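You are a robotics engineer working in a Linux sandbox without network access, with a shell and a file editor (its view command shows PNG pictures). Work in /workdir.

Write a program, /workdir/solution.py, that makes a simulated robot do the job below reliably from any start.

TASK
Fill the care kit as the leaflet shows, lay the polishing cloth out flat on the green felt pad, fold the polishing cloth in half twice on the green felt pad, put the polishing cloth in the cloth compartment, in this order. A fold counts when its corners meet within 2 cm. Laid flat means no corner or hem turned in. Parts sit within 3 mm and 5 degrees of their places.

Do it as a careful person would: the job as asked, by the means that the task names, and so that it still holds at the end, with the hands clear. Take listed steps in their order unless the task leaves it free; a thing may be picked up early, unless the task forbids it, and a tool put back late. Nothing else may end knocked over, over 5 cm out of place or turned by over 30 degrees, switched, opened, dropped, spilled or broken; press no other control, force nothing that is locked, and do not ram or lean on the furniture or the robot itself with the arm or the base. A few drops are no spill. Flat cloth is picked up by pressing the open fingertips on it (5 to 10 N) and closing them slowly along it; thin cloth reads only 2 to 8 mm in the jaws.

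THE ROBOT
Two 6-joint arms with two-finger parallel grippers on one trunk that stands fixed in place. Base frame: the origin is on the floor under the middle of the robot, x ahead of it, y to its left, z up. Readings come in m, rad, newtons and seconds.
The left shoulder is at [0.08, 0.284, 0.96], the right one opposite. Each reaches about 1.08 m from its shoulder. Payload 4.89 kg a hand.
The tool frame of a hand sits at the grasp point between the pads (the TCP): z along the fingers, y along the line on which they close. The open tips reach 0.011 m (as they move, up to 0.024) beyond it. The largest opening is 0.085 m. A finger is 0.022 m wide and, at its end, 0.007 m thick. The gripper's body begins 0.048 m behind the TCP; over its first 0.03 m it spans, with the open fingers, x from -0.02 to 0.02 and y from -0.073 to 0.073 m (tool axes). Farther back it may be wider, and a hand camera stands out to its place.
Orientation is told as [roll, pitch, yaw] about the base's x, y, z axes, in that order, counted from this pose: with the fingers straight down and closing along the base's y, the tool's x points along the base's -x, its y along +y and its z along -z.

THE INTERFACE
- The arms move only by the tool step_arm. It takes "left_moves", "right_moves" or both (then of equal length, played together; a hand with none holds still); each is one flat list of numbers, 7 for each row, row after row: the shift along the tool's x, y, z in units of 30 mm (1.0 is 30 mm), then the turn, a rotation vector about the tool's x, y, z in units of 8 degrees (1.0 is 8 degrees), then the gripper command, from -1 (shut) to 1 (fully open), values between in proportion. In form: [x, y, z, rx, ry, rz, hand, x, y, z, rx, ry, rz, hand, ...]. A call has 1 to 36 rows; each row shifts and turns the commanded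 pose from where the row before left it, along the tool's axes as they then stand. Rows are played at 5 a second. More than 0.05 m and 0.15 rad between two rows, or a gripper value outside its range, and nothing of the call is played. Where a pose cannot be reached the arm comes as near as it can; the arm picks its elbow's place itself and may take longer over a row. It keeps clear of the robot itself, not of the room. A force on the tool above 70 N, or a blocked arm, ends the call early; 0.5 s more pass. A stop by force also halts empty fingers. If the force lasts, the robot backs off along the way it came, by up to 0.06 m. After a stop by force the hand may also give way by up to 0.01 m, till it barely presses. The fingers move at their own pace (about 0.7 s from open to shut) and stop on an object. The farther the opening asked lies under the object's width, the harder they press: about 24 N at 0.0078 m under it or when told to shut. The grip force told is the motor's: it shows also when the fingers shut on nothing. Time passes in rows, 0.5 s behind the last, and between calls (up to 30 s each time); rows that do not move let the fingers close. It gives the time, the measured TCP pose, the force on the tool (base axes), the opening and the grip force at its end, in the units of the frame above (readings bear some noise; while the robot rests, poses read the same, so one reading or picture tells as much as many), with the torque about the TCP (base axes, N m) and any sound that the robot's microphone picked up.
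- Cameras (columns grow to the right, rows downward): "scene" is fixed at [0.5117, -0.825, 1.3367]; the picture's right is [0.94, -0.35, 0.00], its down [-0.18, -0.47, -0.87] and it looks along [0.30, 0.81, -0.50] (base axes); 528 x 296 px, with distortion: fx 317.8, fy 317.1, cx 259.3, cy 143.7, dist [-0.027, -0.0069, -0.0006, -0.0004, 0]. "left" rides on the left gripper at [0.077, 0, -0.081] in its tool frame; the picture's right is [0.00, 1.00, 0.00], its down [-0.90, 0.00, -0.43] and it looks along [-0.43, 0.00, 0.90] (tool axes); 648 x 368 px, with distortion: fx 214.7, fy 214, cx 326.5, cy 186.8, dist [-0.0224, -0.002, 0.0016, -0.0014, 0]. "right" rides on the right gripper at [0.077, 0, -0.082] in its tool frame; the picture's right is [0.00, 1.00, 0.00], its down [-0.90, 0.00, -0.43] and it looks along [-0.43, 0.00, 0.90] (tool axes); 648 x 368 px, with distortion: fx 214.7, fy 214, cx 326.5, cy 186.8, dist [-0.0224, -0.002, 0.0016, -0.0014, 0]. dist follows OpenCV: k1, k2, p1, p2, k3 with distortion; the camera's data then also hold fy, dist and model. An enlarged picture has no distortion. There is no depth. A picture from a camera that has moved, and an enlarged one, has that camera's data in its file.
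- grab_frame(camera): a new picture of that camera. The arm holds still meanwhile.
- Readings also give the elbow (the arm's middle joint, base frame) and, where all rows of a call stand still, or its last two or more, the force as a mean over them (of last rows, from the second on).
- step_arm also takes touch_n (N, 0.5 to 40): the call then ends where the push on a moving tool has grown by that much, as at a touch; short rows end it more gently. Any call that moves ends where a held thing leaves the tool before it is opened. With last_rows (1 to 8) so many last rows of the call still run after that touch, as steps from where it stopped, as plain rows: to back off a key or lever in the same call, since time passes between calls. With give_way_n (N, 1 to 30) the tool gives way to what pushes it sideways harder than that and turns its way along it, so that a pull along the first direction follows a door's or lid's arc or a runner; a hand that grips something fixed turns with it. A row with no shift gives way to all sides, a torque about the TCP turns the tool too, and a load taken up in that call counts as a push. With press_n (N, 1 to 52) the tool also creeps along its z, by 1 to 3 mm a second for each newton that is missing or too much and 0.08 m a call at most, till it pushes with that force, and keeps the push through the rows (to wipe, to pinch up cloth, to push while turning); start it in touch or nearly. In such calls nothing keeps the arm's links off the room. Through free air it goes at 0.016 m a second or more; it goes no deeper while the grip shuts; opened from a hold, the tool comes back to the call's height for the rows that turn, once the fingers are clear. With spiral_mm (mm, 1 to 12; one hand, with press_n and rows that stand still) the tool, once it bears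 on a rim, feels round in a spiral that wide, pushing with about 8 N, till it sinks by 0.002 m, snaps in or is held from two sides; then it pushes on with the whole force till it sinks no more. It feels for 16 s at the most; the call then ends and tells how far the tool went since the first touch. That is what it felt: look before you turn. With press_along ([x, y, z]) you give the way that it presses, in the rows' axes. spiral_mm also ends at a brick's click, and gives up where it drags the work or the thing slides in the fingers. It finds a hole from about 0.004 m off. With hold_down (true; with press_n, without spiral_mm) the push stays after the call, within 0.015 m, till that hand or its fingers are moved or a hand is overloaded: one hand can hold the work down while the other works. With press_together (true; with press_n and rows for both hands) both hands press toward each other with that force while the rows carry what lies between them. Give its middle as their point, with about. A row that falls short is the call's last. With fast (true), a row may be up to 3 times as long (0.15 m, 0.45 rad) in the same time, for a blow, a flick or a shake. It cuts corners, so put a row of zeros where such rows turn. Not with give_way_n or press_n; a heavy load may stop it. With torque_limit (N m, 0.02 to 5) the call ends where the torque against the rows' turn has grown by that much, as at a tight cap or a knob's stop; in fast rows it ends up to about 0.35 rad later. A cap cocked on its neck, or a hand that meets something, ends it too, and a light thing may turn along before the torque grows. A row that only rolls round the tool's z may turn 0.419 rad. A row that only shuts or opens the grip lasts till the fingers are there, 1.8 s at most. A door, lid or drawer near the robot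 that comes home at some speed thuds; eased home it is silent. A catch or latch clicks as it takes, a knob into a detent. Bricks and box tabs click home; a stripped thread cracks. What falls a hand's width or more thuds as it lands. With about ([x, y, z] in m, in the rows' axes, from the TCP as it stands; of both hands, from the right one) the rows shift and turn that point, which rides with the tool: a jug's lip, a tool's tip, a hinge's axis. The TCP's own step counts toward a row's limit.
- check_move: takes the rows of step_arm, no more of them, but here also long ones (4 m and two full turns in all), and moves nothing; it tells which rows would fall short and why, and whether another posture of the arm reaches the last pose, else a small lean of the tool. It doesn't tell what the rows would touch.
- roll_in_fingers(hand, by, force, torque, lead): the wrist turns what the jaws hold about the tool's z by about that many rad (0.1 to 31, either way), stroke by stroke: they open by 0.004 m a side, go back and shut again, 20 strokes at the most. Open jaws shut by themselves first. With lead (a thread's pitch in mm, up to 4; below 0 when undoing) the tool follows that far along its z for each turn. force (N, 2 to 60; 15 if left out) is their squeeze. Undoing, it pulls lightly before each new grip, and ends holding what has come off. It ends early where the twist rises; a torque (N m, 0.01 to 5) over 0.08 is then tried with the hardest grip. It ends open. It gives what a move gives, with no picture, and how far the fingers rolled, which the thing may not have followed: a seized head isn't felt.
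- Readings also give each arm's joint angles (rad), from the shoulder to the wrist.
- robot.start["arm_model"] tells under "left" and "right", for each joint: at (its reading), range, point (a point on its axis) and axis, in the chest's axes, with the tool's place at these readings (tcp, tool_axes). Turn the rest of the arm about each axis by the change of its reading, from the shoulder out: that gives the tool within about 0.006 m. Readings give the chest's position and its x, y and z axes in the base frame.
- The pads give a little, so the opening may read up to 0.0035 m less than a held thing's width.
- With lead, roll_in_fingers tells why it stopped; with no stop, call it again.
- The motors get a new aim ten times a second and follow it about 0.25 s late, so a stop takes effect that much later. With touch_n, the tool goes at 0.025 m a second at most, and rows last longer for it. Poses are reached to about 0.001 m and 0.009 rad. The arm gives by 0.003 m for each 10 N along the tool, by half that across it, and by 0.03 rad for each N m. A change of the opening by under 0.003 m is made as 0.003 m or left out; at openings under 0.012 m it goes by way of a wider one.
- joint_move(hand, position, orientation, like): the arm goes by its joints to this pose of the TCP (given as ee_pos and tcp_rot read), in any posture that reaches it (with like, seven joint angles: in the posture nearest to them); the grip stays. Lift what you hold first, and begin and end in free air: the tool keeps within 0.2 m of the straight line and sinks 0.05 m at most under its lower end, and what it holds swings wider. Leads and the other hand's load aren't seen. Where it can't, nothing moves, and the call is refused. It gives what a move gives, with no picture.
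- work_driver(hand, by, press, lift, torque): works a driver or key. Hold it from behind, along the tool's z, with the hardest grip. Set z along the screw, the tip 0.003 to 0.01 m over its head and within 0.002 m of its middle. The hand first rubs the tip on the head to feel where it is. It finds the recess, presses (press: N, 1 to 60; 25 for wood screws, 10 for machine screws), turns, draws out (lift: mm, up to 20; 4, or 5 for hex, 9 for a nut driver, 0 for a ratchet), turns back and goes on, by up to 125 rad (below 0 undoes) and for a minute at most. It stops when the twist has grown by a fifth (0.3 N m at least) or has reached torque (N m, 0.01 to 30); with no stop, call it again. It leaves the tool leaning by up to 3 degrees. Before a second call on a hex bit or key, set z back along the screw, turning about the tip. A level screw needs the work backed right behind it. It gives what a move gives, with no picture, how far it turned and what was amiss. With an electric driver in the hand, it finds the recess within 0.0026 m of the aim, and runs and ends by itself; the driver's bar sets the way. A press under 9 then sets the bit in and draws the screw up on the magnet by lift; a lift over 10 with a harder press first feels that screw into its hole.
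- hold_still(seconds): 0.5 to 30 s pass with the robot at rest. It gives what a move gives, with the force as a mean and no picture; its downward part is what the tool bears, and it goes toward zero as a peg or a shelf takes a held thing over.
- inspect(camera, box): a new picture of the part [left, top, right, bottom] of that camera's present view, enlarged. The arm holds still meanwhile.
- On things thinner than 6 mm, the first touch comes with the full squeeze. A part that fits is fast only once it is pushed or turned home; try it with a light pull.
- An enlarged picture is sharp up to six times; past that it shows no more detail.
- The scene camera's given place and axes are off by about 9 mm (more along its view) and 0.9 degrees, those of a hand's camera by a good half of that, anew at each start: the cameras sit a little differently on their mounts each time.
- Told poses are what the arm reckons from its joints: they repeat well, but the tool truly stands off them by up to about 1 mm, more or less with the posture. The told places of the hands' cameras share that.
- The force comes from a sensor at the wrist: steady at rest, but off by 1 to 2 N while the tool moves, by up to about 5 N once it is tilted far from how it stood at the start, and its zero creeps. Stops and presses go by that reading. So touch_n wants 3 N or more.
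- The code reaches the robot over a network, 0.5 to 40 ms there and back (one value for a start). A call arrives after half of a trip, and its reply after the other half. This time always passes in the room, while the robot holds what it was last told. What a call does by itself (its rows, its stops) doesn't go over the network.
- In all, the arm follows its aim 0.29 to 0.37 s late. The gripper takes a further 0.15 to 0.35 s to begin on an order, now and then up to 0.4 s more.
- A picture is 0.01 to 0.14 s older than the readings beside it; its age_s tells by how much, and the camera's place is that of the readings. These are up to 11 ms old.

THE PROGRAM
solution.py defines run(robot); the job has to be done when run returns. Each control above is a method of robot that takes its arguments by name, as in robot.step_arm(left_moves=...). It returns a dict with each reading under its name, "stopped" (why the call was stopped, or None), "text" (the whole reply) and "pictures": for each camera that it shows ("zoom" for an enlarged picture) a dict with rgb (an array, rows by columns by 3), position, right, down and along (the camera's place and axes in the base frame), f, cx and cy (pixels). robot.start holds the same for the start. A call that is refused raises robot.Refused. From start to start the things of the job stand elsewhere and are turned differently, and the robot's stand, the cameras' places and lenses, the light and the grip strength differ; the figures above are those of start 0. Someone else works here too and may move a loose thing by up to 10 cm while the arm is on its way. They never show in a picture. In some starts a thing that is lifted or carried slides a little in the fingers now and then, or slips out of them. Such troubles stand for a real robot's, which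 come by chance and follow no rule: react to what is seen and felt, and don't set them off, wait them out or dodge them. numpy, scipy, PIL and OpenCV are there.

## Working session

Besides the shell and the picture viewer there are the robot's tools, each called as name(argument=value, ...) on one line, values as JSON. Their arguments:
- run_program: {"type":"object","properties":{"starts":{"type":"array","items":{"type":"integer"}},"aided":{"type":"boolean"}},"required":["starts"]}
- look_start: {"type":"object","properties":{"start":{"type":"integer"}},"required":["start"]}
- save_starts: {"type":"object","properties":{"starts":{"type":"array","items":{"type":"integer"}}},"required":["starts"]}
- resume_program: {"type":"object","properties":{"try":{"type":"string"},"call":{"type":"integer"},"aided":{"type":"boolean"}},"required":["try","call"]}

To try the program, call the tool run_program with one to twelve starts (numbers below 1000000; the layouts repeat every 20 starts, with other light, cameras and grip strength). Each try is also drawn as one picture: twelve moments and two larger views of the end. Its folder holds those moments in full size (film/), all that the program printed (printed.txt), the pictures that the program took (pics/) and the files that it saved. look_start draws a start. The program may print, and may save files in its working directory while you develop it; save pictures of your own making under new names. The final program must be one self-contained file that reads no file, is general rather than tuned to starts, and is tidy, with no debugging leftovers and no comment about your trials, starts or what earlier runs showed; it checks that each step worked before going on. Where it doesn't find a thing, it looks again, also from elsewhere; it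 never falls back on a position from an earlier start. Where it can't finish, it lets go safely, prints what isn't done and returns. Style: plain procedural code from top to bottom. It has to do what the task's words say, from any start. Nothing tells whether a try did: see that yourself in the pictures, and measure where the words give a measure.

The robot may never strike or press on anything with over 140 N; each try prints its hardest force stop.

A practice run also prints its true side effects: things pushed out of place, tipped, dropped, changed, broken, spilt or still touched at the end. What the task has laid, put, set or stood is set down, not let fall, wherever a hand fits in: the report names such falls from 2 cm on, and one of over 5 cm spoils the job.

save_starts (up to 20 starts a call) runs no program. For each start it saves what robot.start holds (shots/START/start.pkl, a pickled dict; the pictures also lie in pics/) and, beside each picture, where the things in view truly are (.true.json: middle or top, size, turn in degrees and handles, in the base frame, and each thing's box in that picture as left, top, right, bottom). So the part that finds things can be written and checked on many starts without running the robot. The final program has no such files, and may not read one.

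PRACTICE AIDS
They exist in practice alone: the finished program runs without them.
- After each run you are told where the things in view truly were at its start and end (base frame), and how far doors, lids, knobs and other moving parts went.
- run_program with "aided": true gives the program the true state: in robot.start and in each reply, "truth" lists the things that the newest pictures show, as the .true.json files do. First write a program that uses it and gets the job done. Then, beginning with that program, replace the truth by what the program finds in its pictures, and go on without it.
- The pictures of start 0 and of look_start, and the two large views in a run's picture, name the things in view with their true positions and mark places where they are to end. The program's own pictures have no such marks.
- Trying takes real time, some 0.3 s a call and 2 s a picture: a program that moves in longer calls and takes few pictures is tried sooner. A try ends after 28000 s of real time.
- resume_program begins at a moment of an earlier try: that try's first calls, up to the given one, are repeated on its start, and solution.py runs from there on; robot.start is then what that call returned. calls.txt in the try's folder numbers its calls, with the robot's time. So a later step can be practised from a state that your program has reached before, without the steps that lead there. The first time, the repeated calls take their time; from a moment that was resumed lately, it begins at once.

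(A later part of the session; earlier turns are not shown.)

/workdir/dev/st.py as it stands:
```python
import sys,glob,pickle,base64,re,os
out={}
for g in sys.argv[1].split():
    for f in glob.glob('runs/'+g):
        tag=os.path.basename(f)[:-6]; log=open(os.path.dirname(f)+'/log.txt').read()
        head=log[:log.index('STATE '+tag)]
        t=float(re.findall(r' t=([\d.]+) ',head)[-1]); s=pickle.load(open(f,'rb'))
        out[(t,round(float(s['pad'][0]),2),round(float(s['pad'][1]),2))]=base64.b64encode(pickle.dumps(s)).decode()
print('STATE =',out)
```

```bash
cd /workdir && wc -l src/*.py && cat mk.sh && ls runs | tail -15
```

```text
   47 src/00_head.py
  160 src/10_motion.py
  283 src/20_vision.py
  310 src/30_find.py
  133 src/35_survey.py
  335 src/40_kit.py
  222 src/50_spread.py
  332 src/60_fold.py
   34 src/70_run.py
 1856 total
#!/bin/bash
cd /workdir; cat src/*.py dev/dbg.py > solution.py; [ -n "$2" ] && python3 dev/st.py "$2" >> solution.py; cat dev/$1.py >> solution.py; python3 -m py_compile solution.py
105_start142
106_start139
107_start139
108_start311
108_start321
108_start322
108_start324
108_start326
108_start328
108_start330
108_start333
108_start335
108_start337
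108_start338
108_start339
```

```bash
cd /workdir && cat src/00_head.py src/10_motion.py src/20_vision.py
```

```text
"""Fill the care kit, lay the polishing cloth flat, fold it twice and put it in its compartment."""
import cv2
import numpy as np
from scipy import ndimage
from scipy.spatial import ConvexHull
from scipy.spatial.transform import Rotation

HANDS = ("left", "right")
UP = np.array([0.0, 0.0, 1.0])
QUARTER = np.pi / 2

# What the robot knows at the moment: last readings, grip commands, camera corrections, things found.
S = {}


def vec(*values):
    return np.array(values, float)


def unit(v):
    return v / (np.linalg.norm(v) + 1e-12)


def heading(angle):
    return vec(np.cos(angle), np.sin(angle), 0)


def bearing(v):
    return float(np.arctan2(v[1], v[0]))


def wrap(angle, period=2 * np.pi):
    return (angle + period / 2) % period - period / 2


def turn(angle):
    return Rotation.from_rotvec([0, 0, angle]).as_matrix()


def at_height(p, z):
    return vec(p[0], p[1], z)


def apart(a, b):
    return float(np.hypot(a[0] - b[0], a[1] - b[1]))


# ---------------------------------------------------------------- moving the arms
#
# A pose is [x, y, z, yaw, lean x, lean y]: the place of the shut fingertips, the turn of the hand
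# about its fingers, and the way in which the fingers are tipped from straight down (rad).

FINGERS_DOWN = np.diag([-1.0, 1.0, -1.0])
TIP = 0.023
WIDEST = 0.085
LONGEST_STRETCH = 0.80


def pose(tip, yaw=0.0, lean=(0.0, 0.0)):
    return vec(tip[0], tip[1], tip[2], yaw, lean[0], lean[1])


def shifted(q, by):
    return q + np.r_[by, 0, 0, 0]


def tool_axes(q):
    return Rotation.from_rotvec([q[5], -q[4], 0]).as_matrix() @ turn(q[3]) @ FINGERS_DOWN


def at_level(q, z):
    return shifted(q, (z - q[2]) * UP)


def advanced(q, by):
    return shifted(q, by * tool_axes(q)[:, 2])


def tip_shortfall(width):
    """How far open fingertips stay behind the place of shut ones."""
    return 0.013 * (width / WIDEST) ** 2.7


def finger_boxes(width):
    """One finger and its half of the gripper's body, as boxes in the tool's axes, from the shut tip."""
    end, half = -tip_shortfall(width), width / 2
    return [((-0.011, half, end - 0.012), (0.011, half + 0.008, end)),
            ((-0.011, half, end - 0.039), (0.011, half + 0.013, end - 0.012)),
            ((-0.014, half, end - 0.057), (0.014, half + 0.027, end - 0.036)),
            ((-0.020, 0.4 * half + 0.003, -0.087), (0.020, 0.5 * half + 0.053, end - 0.058)),
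            ((-0.020, 0.0, -0.100), (0.020, 0.047, -0.071))]


def pose_of(tip, axes):
    lean = unit(axes[:2, 2]) * np.arccos(np.clip(-axes[2, 2], -1, 1))
    return pose(tip, bearing((tool_axes(pose(tip, 0, lean)) @ FINGERS_DOWN).T @ -axes[:, 0]), lean)


def here(hand):
    axes = Rotation.from_euler("xyz", S["now"][hand + "_tcp_rot"]).as_matrix() @ FINGERS_DOWN
    q = pose_of(vec(*S["now"][hand + "_ee_pos"]) + TIP * axes[:, 2], axes)
    outward = arm_plane(hand, q[:3] - 0.265 * axes[:, 2])
    q[3] = outward + wrap(q[3] - outward)
    return q


def opening(hand):
    return S["now"][hand + "_width"]


def arm_plane(hand, wrist):
    """Bearing of the plane in which the arm bends when its wrist is at this point."""
    out = wrist - S["base"][hand]
    side = 0.134 if hand == "left" else -0.134
    return bearing(out) + np.arcsin(np.clip(side / np.hypot(out[0], out[1]), -1, 1))


def stretch(hand, q):
    """Distance that upper arm and forearm have to span for a pose."""
    along = tool_axes(q)[:, 2]
    wrist = q[:3] - 0.265 * along
    across = heading(arm_plane(hand, wrist) + QUARTER)
    span = wrist - 0.1 * unit(np.cross(along, across)) - S["base"][hand]
    return np.linalg.norm(span - across * (span @ across))


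def reachable(hand, tip, yaw=0.0, lean=(0.0, 0.0)):
    """The pose, with the fingers tipped outward no more than the arm's reach demands."""
    outward = unit((tip - S["base"][hand])[:2])
    for extra in np.arange(0, 1.0, 0.02):
        q = pose(tip, yaw, np.add(lean, extra * outward))
        if stretch(hand, q) < LONGEST_STRETCH:
            break
    return q


def rows_between(a, b, count, width):
    rows = []
    points = [a + (b - a) * k / count for k in range(count + 1)]
    for p, q in zip(points, points[1:]):
        was, will = tool_axes(p), tool_axes(q)
        shift = was.T @ (q[:3] - TIP * will[:, 2] - p[:3] + TIP * was[:, 2])
        spin = Rotation.from_matrix(was.T @ will).as_rotvec()
        grip = np.clip(2 * width / WIDEST - 1, -1, 1)
        rows.append([float(v) for v in (*shift / 0.03, *spin / np.radians(8), grip)])
    return rows


def follow(ways, step=0.04, widths=None, **options):
    """Play poses for one hand or, in step, for both. Returns whether the last ones were reached."""
    rows = {hand: [] for hand in ways}
    last = {hand: here(hand) for hand in ways}
    for k in range(len(next(iter(ways.values())))):
        count = 1
        for hand, way in ways.items():
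            change = way[k] - last[hand]
            turning = abs(change[3]) + np.linalg.norm(change[4:])
            count = max(count, np.ceil(np.linalg.norm(change[:3]) / step), np.ceil(turning / 0.14))
        for hand, way in ways.items():
            if widths is not None:
                S["grip"][hand] = widths[k]
            rows[hand] += rows_between(last[hand], way[k], int(count), S["grip"][hand])
            last[hand] = way[k]
    for first in range(0, len(next(iter(rows.values()))), 36):
        moves = {hand + "_moves": sum(rows[hand][first:first + 36], []) for hand in ways}
        S["now"] = S["robot"].step_arm(**moves, **options)
        if S["now"]["stopped"] or "reach" in S["now"]["text"] or "would meet" in S["now"]["text"]:
            break
    return not S["now"]["stopped"] and all(
        np.linalg.norm(here(hand)[:3] - last[hand][:3]) < 0.012 for hand in ways)


def move(hand, *way, step=0.04, width=None, **options):
    if width is not None:
        S["grip"][hand] = width
    return follow({hand: way}, step, **options)


def settle(hand, q):
    """Take out what the arm still lags behind a pose."""
    if np.linalg.norm(here(hand)[:3] - q[:3]) > 0.0014:
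        move(hand, q)


def set_grip(hands, width):
    follow({hand: [here(hand)] * 2 for hand in hands}, widths=[width] * 2)


def touched():
    return "as was asked" in (S["now"]["stopped"] or "")


def begin(robot):
    start = robot.start
    chest = vec(*start["chest position"])
    S.clear()
    S.update(robot=robot, now=start, grey={}, mount={}, grip={}, base={}, camera={})
    for hand in HANDS:
        S["mount"][hand] = np.zeros(6)
        S["grip"][hand] = opening(hand)
        S["base"][hand] = chest + start["arm_model"][hand]["point"][0]
        q, pic = here(hand), start["pictures"][hand]
        view = np.column_stack([pic["right"], pic["down"], pic["along"]])
        lens = {key: pic[key] for key in ("f", "fy", "cx", "cy", "dist") if key in pic}
        S["camera"][hand] = (tool_axes(q).T @ (pic["position"] - q[:3]), tool_axes(q).T @ view, lens, pic["rgb"].shape)


# ---------------------------------------------------------------- pictures and geometry

# How far a hand camera may sit off its told place (m) and axes (rad).
MOUNT_SPREAD = vec(0.003, 0.003, 0.008, 0.006, 0.006, 0.006)

# Colours as ranges of log(red / green), log(green / blue) and log(brightness), against the table's grey.
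TONES = {
    "felt": ((-2.0, -0.13), (-0.1, 0.6), (-1.0, 2.0)),
    "pine": ((-0.04, 0.22), (0.10, 0.50), (0.45, 3.0)),
    "beech": ((0.06, 0.32), (0.17, 0.48), (0.55, 3.0)),
    "cork": ((0.17, 0.42), (0.27, 0.48), (0.45, 3.0)),
    "lacquer": ((-0.10, 0.185), (0.35, 3.0), (0.3, 3.0)),
    "yellow": ((-0.10, 0.30), (0.43, 3.0), (0.15, 3.0)),
    "brown": ((0.28, 1.00), (0.33, 2.0), (-0.3, 0.80)),
    "red": ((0.50, 2.00), (-0.02, 0.40), (-0.2, 2.0)),
    "black": ((-0.20, 0.25), (-0.20, 0.28), (-4.0, -0.55)),
    "black on pine": ((-0.30, 0.25), (-0.40, 0.12), (-4.0, 0.45)),
    "cloth": ((0.02, 0.45), (0.28, 3.0), (-0.9, 3.0)),
    "cloth on pine": ((-0.05, 0.45), (0.48, 3.0), (-0.9, 3.0)),
    "table": ((-0.10, 0.12), (-0.10, 0.12), (-0.9, 0.45)),
}

# The colours that may be behind a patch that is burnt out to white.
PALE = ("beech", "cork", "lacquer")


def aimed(pic, mount):
    """The picture with its camera's place and axes corrected by a mount error."""
    axes = np.column_stack([pic["right"], pic["down"], pic["along"]])
    focal = vec(pic["f"], pic.get("fy", pic["f"]))
    return dict(pic, eye=pic["position"] + axes @ mount[:3], focal=focal,
                axes=axes @ Rotation.from_rotvec(mount[3:]).as_matrix())


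def distorted(pic, xy):
    k1, k2, p1, p2, k3 = pic.get("dist", (0, 0, 0, 0, 0))
    x, y = xy[..., 0], xy[..., 1]
    r2 = np.minimum(x * x + y * y, 4.0)
    k = 1 + r2 * (k1 + r2 * (k2 + r2 * k3))
    return np.stack([x * k + 2 * p1 * x * y + p2 * (r2 + 2 * x * x),
                     y * k + 2 * p2 * x * y + p1 * (r2 + 2 * y * y)], -1)


def project(pic, points):
    local = (points - pic["eye"]) @ pic["axes"]
    xy = local[..., :2] / np.maximum(local[..., 2:], 1e-3)
    return distorted(pic, xy) * pic["focal"] + (pic["cx"], pic["cy"])


def rays(pic, pixels):
    seen = (np.asarray(pixels, float) - (pic["cx"], pic["cy"])) / pic["focal"]
    xy = seen
    for _ in range(6):
        xy = xy + seen - distorted(pic, xy)
    return np.concatenate([xy, np.ones_like(xy[..., :1])], -1) @ pic["axes"].T


def on_level(pic, pixels, z):
    """Where the lines of sight through these pixels meet the height z."""
    ray = rays(pic, pixels)
    return pic["eye"] + ray * ((z - pic["eye"][2]) / np.minimum(ray[..., 2], -1e-3))[..., None]


def sample(pic, image, points):
    pixels = project(pic, points).astype(np.float32)
    flat = pixels.reshape(-1, pixels.shape[-2], 2)
    values = cv2.remap(image, flat[..., 0], flat[..., 1], cv2.INTER_LINEAR)
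    return values.reshape(pixels.shape[:-1] + image.shape[2:])


def grid(centre, half, z, cell):
    """Points of a level square; rows run along x and columns along y."""
    steps = np.arange(-round(half / cell), round(half / cell) + 1) * cell
    x, y = np.meshgrid(centre[0] + steps, centre[1] + steps, indexing="ij")
    return np.stack([x, y, np.full_like(x, z)], -1)


def box_corners(low, high):
    return np.array([(x, y, z) for x in (low[0], high[0]) for y in (low[1], high[1]) for z in (low[2], high[2])])


def blot(pic, mask, points):
    pixels = np.clip(project(pic, points), -5000, 5000)
    cv2.fillConvexPoly(mask, cv2.convexHull(np.round(pixels).astype(np.int32)), 0)


def table_grey(pixels):
    """The table's colour as a camera shows it. A warm or cool cast leaves green midway between red and blue."""
    red, green, blue = np.log(pixels).T
    grey = np.median(pixels[np.abs(green - (red + blue) / 2) < 0.08], 0)
    for _ in range(2):
        shares = pixels / grey
        plain = (np.ptp(shares, axis=1) < 0.3 * shares.mean(1)) & (shares[:, 1] < 1.12 * shares[:, 0])
        grey = np.median(pixels[plain], 0)
    return grey


def prepared(pic, hand, q, width):
    """A hand camera's picture, with its colours balanced and a mask of what the fingers leave free."""
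    pic = aimed(pic, S["mount"][hand])
    free = np.ones(pic["rgb"].shape[:2], np.float32)
    for low, high in finger_boxes(width):
        for side in (1, -1):
            corners = box_corners(np.subtract(low, 0.003), np.add(high, 0.003)) * (1, side, 1)
            blot(pic, free, q[:3] + corners @ tool_axes(q).T)
    colour = cv2.GaussianBlur(pic["rgb"].astype(np.float32), (0, 0), 0.7) + 4
    light = colour.mean(-1)
    dim = (free > 0) & (light > 30) & (light < 140)
    if hand not in S["grey"]:
        S["grey"][hand] = table_grey(colour[dim])
    relative = np.log(colour / S["grey"][hand])
    tones = np.dstack([relative[..., 0] - relative[..., 1], relative[..., 1] - relative[..., 2], relative.max(-1)])
    plain = dim & (np.abs(tones[..., :2]).max(-1) < 0.08)
    level = np.median(tones[..., 2][plain]) if plain.mean() > 0.03 else 0.0
    tones[..., 2] -= level
    burnt_out = colour[..., :2] > 250
    tones[..., :2] = np.where(burnt_out, np.maximum(tones[..., :2], (0.08, 0.14)), tones[..., :2])
    lost_red = (burnt_out[..., :1] & ~burnt_out[..., 1:]) * np.float32((0.15, 0, 0))
    balanced = np.exp(relative - level).astype(np.float32)
    return dict(pic, free=free, tones=tones.astype(np.float32), lost_red=lost_red, glare=burnt_out.all(-1),
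                balanced=balanced, hand=hand)


def likeness(pic, tone):
    """For each pixel, from 0 to 1, how well it has this colour."""
    low, high = np.transpose(TONES[tone])
    inside = np.minimum(pic["tones"] + pic["lost_red"] - low, high - pic["tones"]) / (0.06, 0.08, 0.2)
    return np.clip(inside.min(-1) + 0.5, 0.85 * pic["glare"] * (tone in PALE), 1).astype(np.float32)


def mix(pic, red, green, blue):
    return pic["balanced"] @ np.float32((red, green, blue))


def look(hand, at=None, size=None):
    """A picture from a hand; with a point and a size (m), an enlarged one of that place."""
    if at is None:
        pic = S["robot"].grab_frame(camera=hand)["pictures"][hand]
    else:
        q = here(hand)
        axes = tool_axes(q)
        eye, view, lens, (rows, columns, _) = S["camera"][hand]
        camera = dict(lens, position=q[:3] + axes @ eye)
        camera.update(zip(("right", "down", "along"), (axes @ view).T))
        camera = aimed(camera, S["mount"][hand])
        rim = project(camera, at + size / 2 * np.array([heading(a) for a in np.arange(8) * np.pi / 4]))
        low = np.clip(rim.min(0), 0, (columns - 60, rows - 40))
        high = np.clip(rim.max(0), low + (60, 40), (columns, rows))
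        pic = S["robot"].inspect(camera=hand, box=[int(v) for v in (*low, *high)])["pictures"]["zoom"]
    return prepared(pic, hand, here(hand), opening(hand))


def plan_view(pics, tone, centre, half, heights, cell, unseen=0.0, strict=False):
    """Map of where a colour stands at these heights; if strict, in every picture that sees the place."""
    least, total, count = 1.0, 0.0, 0
    for pic in pics:
        image = np.dstack([likeness(pic, tone) * pic["free"], pic["free"]])
        layer = np.mean([sample(pic, image, grid(centre, half, z, cell)) for z in heights], 0)
        seen = layer[..., 1] > 0.45
        share = layer[..., 0] / np.maximum(layer[..., 1], 0.85)
        least, total, count = np.minimum(least, np.where(seen, share, 1)), total + seen * share, count + seen
    mean = total / np.maximum(count, 1)
    return np.where(count > 0, (least + mean) / 2 * (count / len(pics)) ** 0.6 if strict else mean, unseen)


def best_match(plan, centre, cell, size, yaws, border, allowed=None):
    """Where a disc (size: diameter) or rectangle (size: two sides) stands out best on a map."""
    reach = int((np.linalg.norm(size) / 2 + border) / cell) + 2
    local = grid((0, 0), reach * cell, 0, cell)
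    best = (-1.0, None, 0.0)
    for yaw in yaws:
        if np.size(size) == 1:
            beyond = np.linalg.norm(local, axis=-1) - size / 2
        else:
            beyond = (np.abs(local @ turn(yaw))[..., :2] - np.divide(size, 2)).max(-1)
        inside, ring = beyond < 0, (beyond > 0) & (beyond < border)
        kernel = (inside / inside.sum() - ring / ring.sum()).astype(np.float32)
        score = cv2.filter2D(plan.astype(np.float32), -1, kernel, borderType=cv2.BORDER_CONSTANT)
        if allowed is not None:
            score[~allowed] = -1
        index = np.unravel_index(score.argmax(), score.shape)
        if score[index] > best[0]:
            best = (float(score[index]), centre[:2] + (vec(*index) - plan.shape[0] // 2) * cell, yaw)
    return best


def snap(pic, image, points, normals, reach):
    """Along each normal, the offset at which the image falls most steeply, and by how much."""
    offsets = np.linspace(-reach, reach, 41)
    lines = points[:, None] + offsets[None, :, None] * normals[:, None]
    profile = sample(pic, image, lines)
    pixel = np.linalg.norm(points - pic["eye"], axis=1).mean() / pic["focal"][0]
    slope = -ndimage.gaussian_filter1d(profile, max(1.0, 0.7 * pixel / (reach / 20)), order=1, mode="nearest")
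    best = np.clip(slope.argmax(1), 1, 39)
    index = np.arange(len(points))
    before, peak, after = slope[index, best - 1], slope[index, best], slope[index, best + 1]
    fine = np.clip(0.5 * (before - after) / np.minimum(before - 2 * peak + after, -1e-9), -1, 1)
    span = int(np.clip(2.5 * pixel / (reach / 20), 4, 15))
    fall = profile[index, np.maximum(best - span, 0)] - profile[index, np.minimum(best + span, 40)]
    usable = (sample(pic, pic["free"], lines).min(1) > 0.99) & (best > 1) & (best < 39)
    return offsets[best] + fine * reach / 20, np.where(usable, fall, 0.0)


def rectangle_edges(centre, size, z, spacing=0.008, margin=0.004):
    """Points along a level rectangle, with their outward normals."""
    points, normals = [], []
    for k in range(4):
        out, along = heading(k * QUARTER), heading((k + 1) * QUARTER)
        half = size[(k + 1) % 2] / 2 - margin
        for t in np.linspace(-half, half, int(2 * half / spacing) + 2):
            points.append(at_height(centre, z) + out * size[k % 2] / 2 + along * t)
            normals.append(out)
    return np.array(points), np.array(normals)


def circle_edges(centre, diameter, z, count=24):
    normals = np.array([heading(a) for a in np.arange(count) * 2 * np.pi / count])
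    return at_height(centre, z) + normals * diameter / 2, normals


def placed(place, points):
    """Points of a thing that stands at place = [x, y, z, yaw], in the base frame."""
    return place[:3] + points @ turn(place[3]).T


def block_outline(pic, place, size, spacing=0.008):
    """The edges of a block that stand out against the table: its top's far ones and its foot's near ones."""
    points, normals = rectangle_edges((0, 0), size, size[2], spacing)
    facing = ((pic["eye"] - placed(place, points)) * (normals @ turn(place[3]).T)).sum(1) > 0
    points[facing, 2] = 0
    return points, normals


def fit_edges(pics, place, model, reaches, free=(0, 1, 3), calibrate=False):
    """Move a thing's model till its edges lie on those in the pictures.

    model(pic, place) lists (image, points, normals, least fall) in the thing's own frame. With
    calibrate, the camera's mount error is fitted as well. Returns the place and the share of
    the edge points that were met.
    """
    place, free, hand = np.array(place, float), list(free), pics[0]["hand"]
    mount, met = S["mount"][hand], 0.0
    for reach in reaches:
        found, asked = [], 0
        for pic in pics:
            pic = aimed(pic, mount)
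            for image, points, normals, least in model(pic, place):
                world, outward = placed(place, points), normals @ turn(place[3]).T
                offset, fall = snap(pic, image, world, outward, reach)
                good = fall > least
                asked += (good | (sample(pic, pic["free"] * ~pic["glare"], world[None])[0] > 0.99)).sum()
                pixels = project(pic, world + offset[:, None] * outward)
                found.append((pic, points[good], normals[good], pixels[good]))
        if sum(len(f[1]) for f in found) < 8:
            return place, 0.0

        def misfit(x):
            trial = place.copy()
            trial[free] = x[:len(free)]
            out = []
            for pic, points, normals, pixels in found:
                world = placed(trial, points)
                seen = on_level(aimed(pic, x[len(free):] if calibrate else mount), pixels, world[:, 2])
                out.append(((seen - world) * (normals @ turn(trial[3]).T)).sum(1))
            return np.concatenate(out)

        x = np.r_[place[free], mount] if calibrate else place[free]
        prior = np.r_[np.zeros(len(free)), 0.0015 / MOUNT_SPREAD][:len(x)]
        error = misfit(x)
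        slopes = np.column_stack([(misfit(x + 1e-4 * e) - error) / 1e-4 for e in np.eye(len(x))])
        change = np.zeros(len(x))
        for scale in np.geomspace(reach, max(reach / 8, 0.0005), 8):
            weight = 1 / (1 + ((error + slopes @ change) / scale) ** 2) ** 2
            normal = slopes.T @ (slopes * weight[:, None]) + np.diag(prior ** 2 + 1e-6)
            change = -np.linalg.solve(normal, slopes.T @ (weight * error) + prior ** 2 * x)
        x = x + change
        place[free] = x[:len(free)]
        mount = x[len(free):] if calibrate else mount
        met = (np.abs(misfit(x)) < 0.0012).sum() / max(asked, 1)
    S["mount"][hand] = mount
    return place, met
```

```bash
cd /workdir && cat src/30_find.py src/35_survey.py
```

```text
# ---------------------------------------------------------------- the pad, the tray and the parts

PAD_SIZE = (0.346, 0.346, 0.003)
TRAY_SIZE = (0.202, 0.342, 0.034)
TRAY_FLOOR = 0.006
TRAY_PLATE = 0.022
TRAY_WALL = 0.006
COMPARTMENT = vec(0, 0.07, TRAY_FLOOR)
TRAY_BAYS = (((0, 0.07), (0.19, 0.19)), ((0, -0.098), (0.19, 0.134)))
PLAY = 0.002

# The parts in the leaflet's order. size: diameter or sides; shape: heights with the share of that size
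# there; shown: the rings of that shape that bear its colour; tone: that colour, and the heights at
# which to look for it; hold: height of the fingertips on the part; width: what the jaws close on;
# waist: where along its height it is taken if it lies on its side.
STICK = dict(size=0.018, shape=((0, 1), (0.052, 1), (0.062, 0.67)), shown=(0, 1, 2),
             levels=(0.010, 0.020, 0.030, 0.040, 0.050), hold=0.034, width=0.018, waist=0.031)
PARTS = {
    "wax tin": dict(size=0.056, shape=((0, 1), (0.023, 1), (0.030, 1)), shown=(1, 2),
                    tone="lacquer", levels=(0.030,), hold=0.019, width=0.056, waist=0.018, seam=0.021),
    "cork block": dict(size=(0.080, 0.050), shape=((0, 1), (0.030, 1)), shown=(0, 1),
                       tone="cork", levels=(0.030,), hold=0.019, width=0.050),
    "wax brush": dict(size=0.044, shape=((0, 1), (0.021, 1), (0.032, 1), (0.036, 0.64), (0.060, 0.64)), shown=(1, 2),
                      tone="beech", levels=(0.022, 0.032), hold=0.041, width=0.028, waist=0.024),
    "oil bottle": dict(size=0.034, shape=((0, 1), (0.061, 1), (0.075, 0.62), (0.091, 0.62)), shown=(0, 1),
                       tone="brown", levels=(0.056, 0.064), hold=0.040, width=0.034, waist=0.035),
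    "red wax stick": dict(STICK, tone="red"),
    "yellow wax stick": dict(STICK, tone="yellow"),
    "black wax stick": dict(STICK, tone="black"),
}

# For each colour, how well a part has to stand out, and the mix of red, green and blue that shows its edge.
LEAST_MATCH = {"lacquer": 0.29, "yellow": 0.12, "cork": 0.42, "beech": 0.32, "brown": 0.2, "red": 0.3, "black": 0.12}
EDGE_MIX = {"lacquer": (1, 0, -0.6), "yellow": (1, 0, -0.6), "cork": (1, 0, -0.6), "beech": (1, 0, -0.6),
            "brown": (2, 0, -1.7), "red": (2, -2, 0), "black": (-0.6, -0.6, -0.6), "on pine": (0, 0, -1)}

# The pockets in the tray's own frame.
POCKETS = {
    "wax tin": (0.058, -0.070), "cork block": (-0.030, -0.068), "wax brush": (0.060, -0.135),
    "oil bottle": (0.004, -0.135), "red wax stick": (-0.076, -0.151),
    "yellow wax stick": (-0.076, -0.113), "black wax stick": (-0.043, -0.132),
}


def height_of(name):
    return PARTS[name]["shape"][-1][0]


def outline(size, z, centre=(0, 0)):
    if np.size(size) == 1:
        return circle_edges(centre, size, z, 32)
    return rectangle_edges(centre, size, z, spacing=0.006)


def pad_model(pic, place):
    return [(mix(pic, -1, 1, 0), *block_outline(pic, place, PAD_SIZE), 0.08)]


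def tray_model(pic, place):
    """The tray's outline where it is plain to see, the inner edges of its rims and its empty pockets."""
    wood = mix(pic, 0, 0, 1.1)
    points, normals = block_outline(pic, place, TRAY_SIZE)
    toward = (pic["eye"] - place[:3]) @ turn(place[3]) - points
    side_face = TRAY_SIZE[2] * (toward * normals).sum(1) / toward[:, 2]
    plain = (side_face < 0.0005) | (side_face > 0.012)
    edges = [(wood, points[plain], normals[plain], 0.3)]
    edges += [(-wood, *rectangle_edges(centre, size, TRAY_SIZE[2]), 0.15) for centre, size in TRAY_BAYS]
    for name, centre in POCKETS.items():
        if name not in S["packed"]:
            edges.append((-wood, *outline(np.add(PARTS[name]["size"], PLAY), TRAY_PLATE, centre), 0.09))
    return edges


def find_pad(pic, table):
    """The pad's place, from one picture; its known size tells the table's height."""
    centre, cell = pic["eye"][:2] + (0.2, 0), 0.004
    for _ in range(2):
        plan = plan_view([pic], "felt", centre, 0.6, [table], cell, unseen=0.35)
        score, spot, yaw = best_match(plan, centre, cell, PAD_SIZE[:2], np.radians(range(-30, 31, 3)), 0.03)
        if score < 0.45:
            return None
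        place, met = fit_edges([pic], vec(*spot, table, yaw), pad_model, (0.02, 0.01, 0.005), (0, 1, 2, 3))
        table = place[2]
    return place if met > 0.35 else None


def table_ends(pics, start, way, across, gap):
    """How far the table's top goes on from a point, along lines that lie side by side.

    What hides the top for less than the gap (mm) is taken for a thing that stands on it.
    """
    ahead = np.arange(0.008, 0.6, 0.001)
    lines = start + across[:, None, None] * np.cross(UP, way) + ahead[None, :, None] * way
    ends = []
    for pic in pics:
        seen = sample(pic, pic["free"], lines) > 0.99
        top = seen & (sample(pic, likeness(pic, "table"), lines) > 0.5)
        beyond = ndimage.binary_opening(seen & ~top, np.ones((1, 5)))
        room = ndimage.binary_opening(~top, np.ones((1, gap)), border_value=1)
        edge = (beyond & room)[:, 1:] & top[:, :-1]
        ends += list(ahead[1:][edge.argmax(1)][edge.any(1)])
    return np.median(ends) if len(ends) > 8 else None


def find_tray(pics, near, half):
    """The tray's place near a point. Which end has the pockets is told while they are empty, and then kept."""
    cell, z = 0.003, S["table"] + TRAY_SIZE[2]
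    plan = plan_view(pics, "pine", near, half + 0.22, [z], cell, unseen=0.4)
    allowed = np.abs(grid((0, 0), half + 0.22, 0, cell)).max(-1) < half
    score, spot, yaw = best_match(plan, near, cell, TRAY_SIZE[:2], np.radians(range(-45, 46, 3)), 0.02, allowed)
    yaws = [yaw, yaw + np.pi] if S["tray"] is None else [S["tray"][3] + wrap(yaw - S["tray"][3], np.pi)]
    fits = [fit_edges(pics, vec(*spot, S["table"], yaw), tray_model, (0.016, 0.008, 0.004, 0.003)) for yaw in yaws]
    place, met = max(fits, key=lambda fit: fit[1])
    return place if score > 0.15 and met > (0.3 if S["tray"] is None else 0.5) else None


def part_rings(name, rings=None, margin=0.0):
    """Points round a part at close heights, in its own frame, with their outward normals."""
    part = PARTS[name]
    heights, shares = np.transpose([part["shape"][k] for k in rings] if rings else part["shape"])
    levels = np.unique(np.r_[heights, np.arange(heights[0], heights[-1], 0.006)])
    found = [outline(np.multiply(part["size"], np.interp(z, heights, shares)) + 2 * margin, z) for z in levels]
    return np.concatenate([f[0] for f in found]), np.concatenate([f[1] for f in found])


def part_points(name, place, margin=0.0):
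    return placed(place, part_rings(name, margin=margin)[0])


def without(pics, shapes):
    """The pictures with these convex things masked out."""
    pics = [dict(pic, free=pic["free"].copy()) for pic in pics]
    for pic in pics:
        for points in shapes:
            blot(pic, pic["free"], points)
    return pics


def tray_points(margin=0.0):
    half = np.divide(TRAY_SIZE, 2) + margin
    return placed(S["tray"], box_corners((-half[0], -half[1], 0), (half[0], half[1], TRAY_SIZE[2])))


def foot_height(spot):
    on_pad = np.abs((at_height(spot, 0) - S["pad"][:3]) @ turn(S["pad"][3]))[:2].max() < PAD_SIZE[0] / 2
    return S["table"] + on_pad * PAD_SIZE[2]


def tray_height(name, place):
    """Height of the floor in which a part stands on the tray, or else of the walls on which it lies."""
    local = ((part_points(name, place) - S["tray"][:3]) @ turn(S["tray"][3]))[:, :2]
    for (centre, size), floor in zip(TRAY_BAYS, (TRAY_FLOOR, TRAY_PLATE)):
        if (np.abs(local - centre) < np.divide(size, 2) + 0.002).all():
            return S["table"] + floor
    return S["table"] + TRAY_SIZE[2]


def on_tray(place):
    return place[2] > S["table"] + PAD_SIZE[2] + 0.001


def on_bench(points):
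    """Which points lie on the part of the table where loose parts can be."""
    x, y = points[..., 0], points[..., 1]
    return (x > S["edge"]) & (x < S["tray"][0] + 0.15) & (y > S["end"]) & (y < S["pad"][1] + PAD_SIZE[1] / 2)


def match_part(pics, name, centre, half, cell=0.002, foot=None):
    """The best place near a point for an upright part, and how well it stands out. In the tray, give its foot's height."""
    part = PARTS[name]
    span = half + np.max(part["size"])
    slim = np.max(part["size"]) < 0.02
    heights = (foot or S["table"]) + vec(*part["levels"])
    tone = "black on pine" if foot and part["tone"] == "black" else part["tone"]
    plan = plan_view(pics, tone, centre, span, heights, cell, strict=slim)
    cells = grid(centre, span, 0, cell)
    allowed = (np.abs(cells[..., :2] - centre[:2]).max(-1) <= half) & on_bench(cells)
    yaws = [0.0] if np.size(part["size"]) == 1 else np.radians(range(-90, 90, 6))
    score, spot, yaw = best_match(plan, centre, cell, part["size"], yaws, 0.008, allowed)
    return score, None if spot is None else vec(*spot, foot or foot_height(spot), yaw)


def part_model(name):
    points, normals = part_rings(name, PARTS[name]["shown"])

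    def model(pic, place):
        pixels = project(pic, placed(place, points))
        hull = ConvexHull(pixels).equations
        depth = -(pixels @ hull[:, :2].T + hull[:, 2]).max(1)
        on_outline = depth < 0.0002 * pic["focal"][0] / np.linalg.norm(place[:3] - pic["eye"])
        image = mix(pic, *EDGE_MIX["on pine" if on_tray(place) else PARTS[name]["tone"]])
        return [(image, points[on_outline], normals[on_outline], 0.15)]
    return model


def fit_part(pic, name, place):
    """An upright part's place by its outline, which is tried at several distances from the camera."""
    free = (0, 1) if np.size(PARTS[name]["size"]) == 1 else (0, 1, 3)
    away = np.r_[unit(place[:2] - pic["eye"][:2]), 0, 0]
    fits = [fit_edges([pic], place + by * away, part_model(name), (0.006, 0.003, 0.002), free)
            for by in (0, -0.008, 0.008, -0.016, 0.016)]
    return max(fits, key=lambda fit: fit[1])


def pocket_place(name):
    return vec(*placed(S["tray"], vec(*POCKETS[name], TRAY_FLOOR)), S["tray"][3])


def packed_shapes(margin=0.003):
    return [part_points(name, pocket_place(name), margin) for name in S["packed"]]


def loose_shapes(but=None, margin=0.003):
    return [part_points(name, place, margin) for name, place in S["loose"].items() if name != but]


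def other_things(name):
    """What to mask out when looking for a part; for a black one also the shadows round the others' feet."""
    shapes = [tray_points(0.003)] + packed_shapes() + loose_shapes(name)
    if PARTS[name]["tone"] == "black":
        wide = [tray_points(0.012)] + loose_shapes(name, 0.012)
        shapes += [points[points[:, 2] < points[:, 2].min() + 0.005] for points in wide]
    return shapes


def spot_parts(pics, centre, half):
    """Note where the loose parts stand, the large ones first so that they are not taken for small ones."""
    S["loose"] = {}
    for name in sorted(PARTS, key=lambda name: -np.max(PARTS[name]["size"])):
        if name not in S["packed"]:
            score, place = match_part(without(pics, other_things(name)), name, centre, half)
            if score > LEAST_MATCH[PARTS[name]["tone"]]:
                S["loose"][name] = place


def parts_unmoved(pic):
    """Refine the places of the loose parts in a picture. False if one of them has gone from its place."""
    unmoved = True
    for name, place in S["loose"].items():
        masked = without([pic], other_things(name))[0]
        if sample(masked, masked["free"], part_points(name, place)[None]).mean() > 0.6:
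            score, found = match_part([masked], name, place, 0.03, 0.001)
            if score > 0.8 * LEAST_MATCH[PARTS[name]["tone"]]:
                S["loose"][name] = found
            else:
                unmoved = False
    return unmoved


def match_lying(pics, name, centre, half):
    """The best place near a point for a part that lies on its side, and how well it stands out there."""
    part, cell = PARTS[name], 0.002
    cells = grid(centre, half, S["table"] + part["size"] / 2, cell)
    wide, long = int((part["size"] + 0.02) / cell), int((part["size"] + height_of(name) + 0.02) / cell)
    shown, count = 0.0, 0
    for pic in pics:
        seen = (sample(pic, pic["free"], cells) > 0.99) & on_bench(cells)
        plan = sample(pic, mix(pic, *EDGE_MIX[part["tone"]]), cells)
        ground = np.max([ndimage.grey_opening(np.where(seen, plan, unseen), size)
                         for size, unseen in (((wide, wide), 9), ((1, long), -9), ((long, 1), -9))], 0)
        shown, count = shown + seen * np.clip((plan - ground) / 0.6, 0, 1), count + seen
    score, spot, yaw = best_match(ndimage.grey_closing(shown / np.maximum(count, 1), 5), centre, cell,
                                  (height_of(name), part["size"]), np.radians(range(0, 180, 6)), 0.008)
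    return score, vec(*spot, foot_height(spot), yaw)


def lying_edges(name):
    """Points and normals of a lying part's flanks and of the upper halves of its rings; x is toward its top."""
    heights, shares = np.transpose(PARTS[name]["shape"])
    radius = PARTS[name]["size"] / 2
    edges = [((x, side * radius * np.interp(x, heights, shares), 0), (0, side, 0))
             for x in np.arange(0.002, heights[-1], 0.002) for side in (1, -1)]
    edges += [((x, radius * share * np.sin(a), radius * share * np.cos(a)), (1 if x else -1, 0, 0))
              for x, share in zip(heights, shares) for a in np.linspace(-1.2, 1.2, 9)]
    points, normals = np.swapaxes(edges, 0, 1)
    return points + (-heights[-1] / 2, 0, radius), normals


def seam_depth(pic, name, place):
    """How dark the line is at which a lying part's lid should begin."""
    if "seam" not in PARTS[name]:
        return 0.0
    radius, seam = PARTS[name]["size"] / 2, PARTS[name]["seam"] - height_of(name) / 2
    lines = np.array([[(seam + x, radius * np.sin(a), radius * (1 + np.cos(a))) for x in np.linspace(-0.002, 0.002, 21)]
                      for a in np.linspace(-1.2, 1.2, 15)])
    profile = np.median(sample(pic, pic["tones"], placed(place, lines))[..., 2], 0)
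    return (ndimage.grey_closing(profile, 11) - profile).max()


def fit_lying(pic, name, place):
    """A lying part's place, with the yaw toward its top, and the share of its edges that were met.

    Edges that are much fainter than its flanks are taken for those of its shadow.
    """
    image, (points, normals) = mix(pic, *EDGE_MIX[PARTS[name]["tone"]]), lying_edges(name)

    def fit(start, least, reaches):
        return fit_edges([pic], start, lambda *_: [(image, points, normals, least)], reaches)

    fits = []
    for yaw in (place[3], place[3] + np.pi):
        rough = fit(vec(*place[:3], yaw), 0.15, (0.008, 0.005, 0.003))[0]
        falls = snap(pic, image, placed(rough, points), normals @ turn(rough[3]).T, 0.002)[1]
        least = np.clip(0.7 * np.median(falls), 0.15, 0.35)
        fits += [fit(rough + np.r_[by * heading(rough[3]), 0], least, (0.002, 0.002)) for by in np.linspace(-0.018, 0.018, 13)]
    place, met = max(fits, key=lambda found: found[1] + seam_depth(pic, name, found[0]))
    coloured = sample(pic, likeness(pic, PARTS[name]["tone"]), placed(place, points - 0.0015 * normals)[None]).mean()
    return place, met * (coloured > 0.08)


# ---------------------------------------------------------------- getting to know the bench

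TOUCH_GAP = 0.0016


class Stuck(Exception):
    """The job cannot go on."""


def view_pose(hand, place, x, y, z, yaw=0.0, lean=0.0):
    return reachable(hand, placed(place, vec(x, y, z)), place[3] + yaw, lean * heading(place[3])[:2])


def look_down(hand, spot, height, size):
    """An enlarged picture of a place from straight above it, with the fingers shut."""
    move(hand, reachable(hand, vec(spot[0] + 0.1 * (0.3 - height), spot[1], S["table"] + height)), step=0.048, width=0)
    return look(hand, spot, size)


def park(hand):
    """Take a hand up and off to its own side."""
    q = here(hand)
    high = max(q[2], S["table"] + 0.2)
    side = S["pad"][1] + (0.36 if hand == "left" else -0.5)
    rest = pose(vec(S["edge"], side, S["table"] + 0.25))
    if not move(hand, reachable(hand, at_height(q, high), q[3]), rest, step=0.048):
        move(hand, rest, step=0.048)


def sight_pad():
    pic = prepared(S["robot"].start["pictures"]["left"], "left", here("left"), opening("left"))
    for y, lean in ((0.2, (0, 0)), (0.3, (0.3, -0.3)), (0.4, (0.3, 0.3))):
        pad = find_pad(pic, 0.75)
        if pad is not None:
            return pad
        move("left", pose(vec(0.65, y, 1.1), 0, lean), width=0)
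        S["grey"].clear()
        pic = look("left")
    raise Stuck("the felt pad was not found")


def feel_table():
    """The table's height, from a touch on the pad."""
    spot = placed(S["pad"], vec(-0.06, 0.05, 0))
    move("left", pose(spot + 0.04 * UP), step=0.048)
    move("left", pose(spot - 0.05 * UP), step=0.005, touch_n=3)
    if not touched():
        raise Stuck("the felt pad is not where it was seen")
    return here("left")[2] - PAD_SIZE[2] - TOUCH_GAP


def sight_tray(near):
    """The tray's place, seen from above a point or else from both sides of it."""
    for aside in (0.0, -0.15, 0.15):
        move("right", view_pose("right", vec(*near[:2], S["table"], 0), -0.15, aside, 0.24, 0, -0.1), step=0.048)
        tray = find_tray([look("right")], near, 0.25)
        if tray is not None:
            return tray
    raise Stuck("the tray was not found")


def bench_middle():
    return S["tray"][:3] + (-0.08, -0.05, 0)


def overview(aside=0.0):
    """Three pictures of the table's front part, from which the loose parts are placed."""
    pics = []
    tray = vec(*S["tray"][:3], 0)
    for y in sorted((0.08, -0.08, -0.24), key=lambda y: abs(tray[1] + y - here("right")[1])):
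        q = view_pose("right", tray, -0.15 + abs(aside), y + aside, 0.22, 3 * aside, -0.2)
        move("right", q, step=0.048, width=0)
        pics.append(look("right"))
    if S["end"] is None:
        start = vec(S["edge"] + 0.12, tray[1] - 0.18, S["table"])
        end = table_ends(pics, start, vec(0, -1, 0), np.linspace(-0.1, 0.1, 21), 90)
        S["end"] = start[1] - (end or 0.4)
    spot_parts(pics, bench_middle(), 0.45)
    return pics


def sight_lying(pics, name):
    """The place of a part that has fallen on its side, or None.

    What looks like it is seen again from right above, where an upright part cannot pass for a lying one.
    """
    pics = without(pics, other_things(name))
    for _ in range(3):
        score, place = match_lying(pics, name, bench_middle(), 0.45)
        if score < 0.22:
            break
        pics = without(pics, [placed(place, lying_edges(name)[0])])
        for _ in range(2):
            move("right", reachable("right", vec(place[0] + 0.077, place[1], S["table"] + 0.14)), step=0.048, width=0)
            pic = without([look("right", place[:3], 0.2)], other_things(name))[0]
            place, met = fit_lying(pic, name, match_lying([pic], name, place, 0.08)[1])
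            if met < 0.55:
                break
            if met > 0.6 and apart(place, pic["eye"]) < 0.025:
                return place
    return None


def survey():
    """Find the pad, the table and the tray, and with them how the hand cameras truly sit."""
    S.update(packed=[], loose={}, tray=None, end=None)
    S["pad"] = sight_pad()
    move("left", view_pose("left", S["pad"], -0.06, 0, 0.24), step=0.048, width=0)
    S["grey"].clear()
    pics = {"left": [look("left")], "right": []}
    again = find_pad(pics["left"][0], S["pad"][2])
    S["pad"] = S["pad"] if again is None else again
    S["pad"][2] = S["table"] = feel_table()
    move("left", shifted(here("left"), 0.1 * UP), step=0.048)
    S["grip"]["right"] = 0
    S["tray"] = sight_tray(S["pad"][:3] + (0.05, -0.4, 0))
    for left, right in (((-0.04, 0.02, 0.22, 1.4), (-0.03, -0.10, 0.13, 1.4)),
                        ((-0.08, 0.10, 0.12, 0, 0.5), (-0.06, -0.08, 0.24, 0, 0.45)),
                        ((-0.04, 0.00, 0.22, -1.5), (-0.03, -0.13, 0.13, -1.4))):
        follow({"left": [view_pose("left", S["pad"], *left)], "right": [view_pose("right", S["tray"], *right)]}, 0.048)
        for hand in HANDS:
            pics[hand].append(look(hand))
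    S["pad"] = fit_edges(pics["left"], S["pad"], pad_model, (0.02, 0.008, 0.004), calibrate=True)[0]
    S["tray"] = fit_edges(pics["right"], S["tray"], tray_model, (0.016, 0.008, 0.004, 0.003), calibrate=True)[0]
    rim = placed(S["pad"], vec(-PAD_SIZE[0] / 2, 0, 0))
    corrected = [aimed(pic, S["mount"]["left"]) for pic in pics["left"]]
    margin = table_ends(corrected, rim, vec(-1, 0, 0), np.linspace(-0.15, 0.15, 31), 10)
    if margin is None:
        raise Stuck("the table's front edge was not found")
    S["edge"] = rim[0] - margin
    park("left")
```

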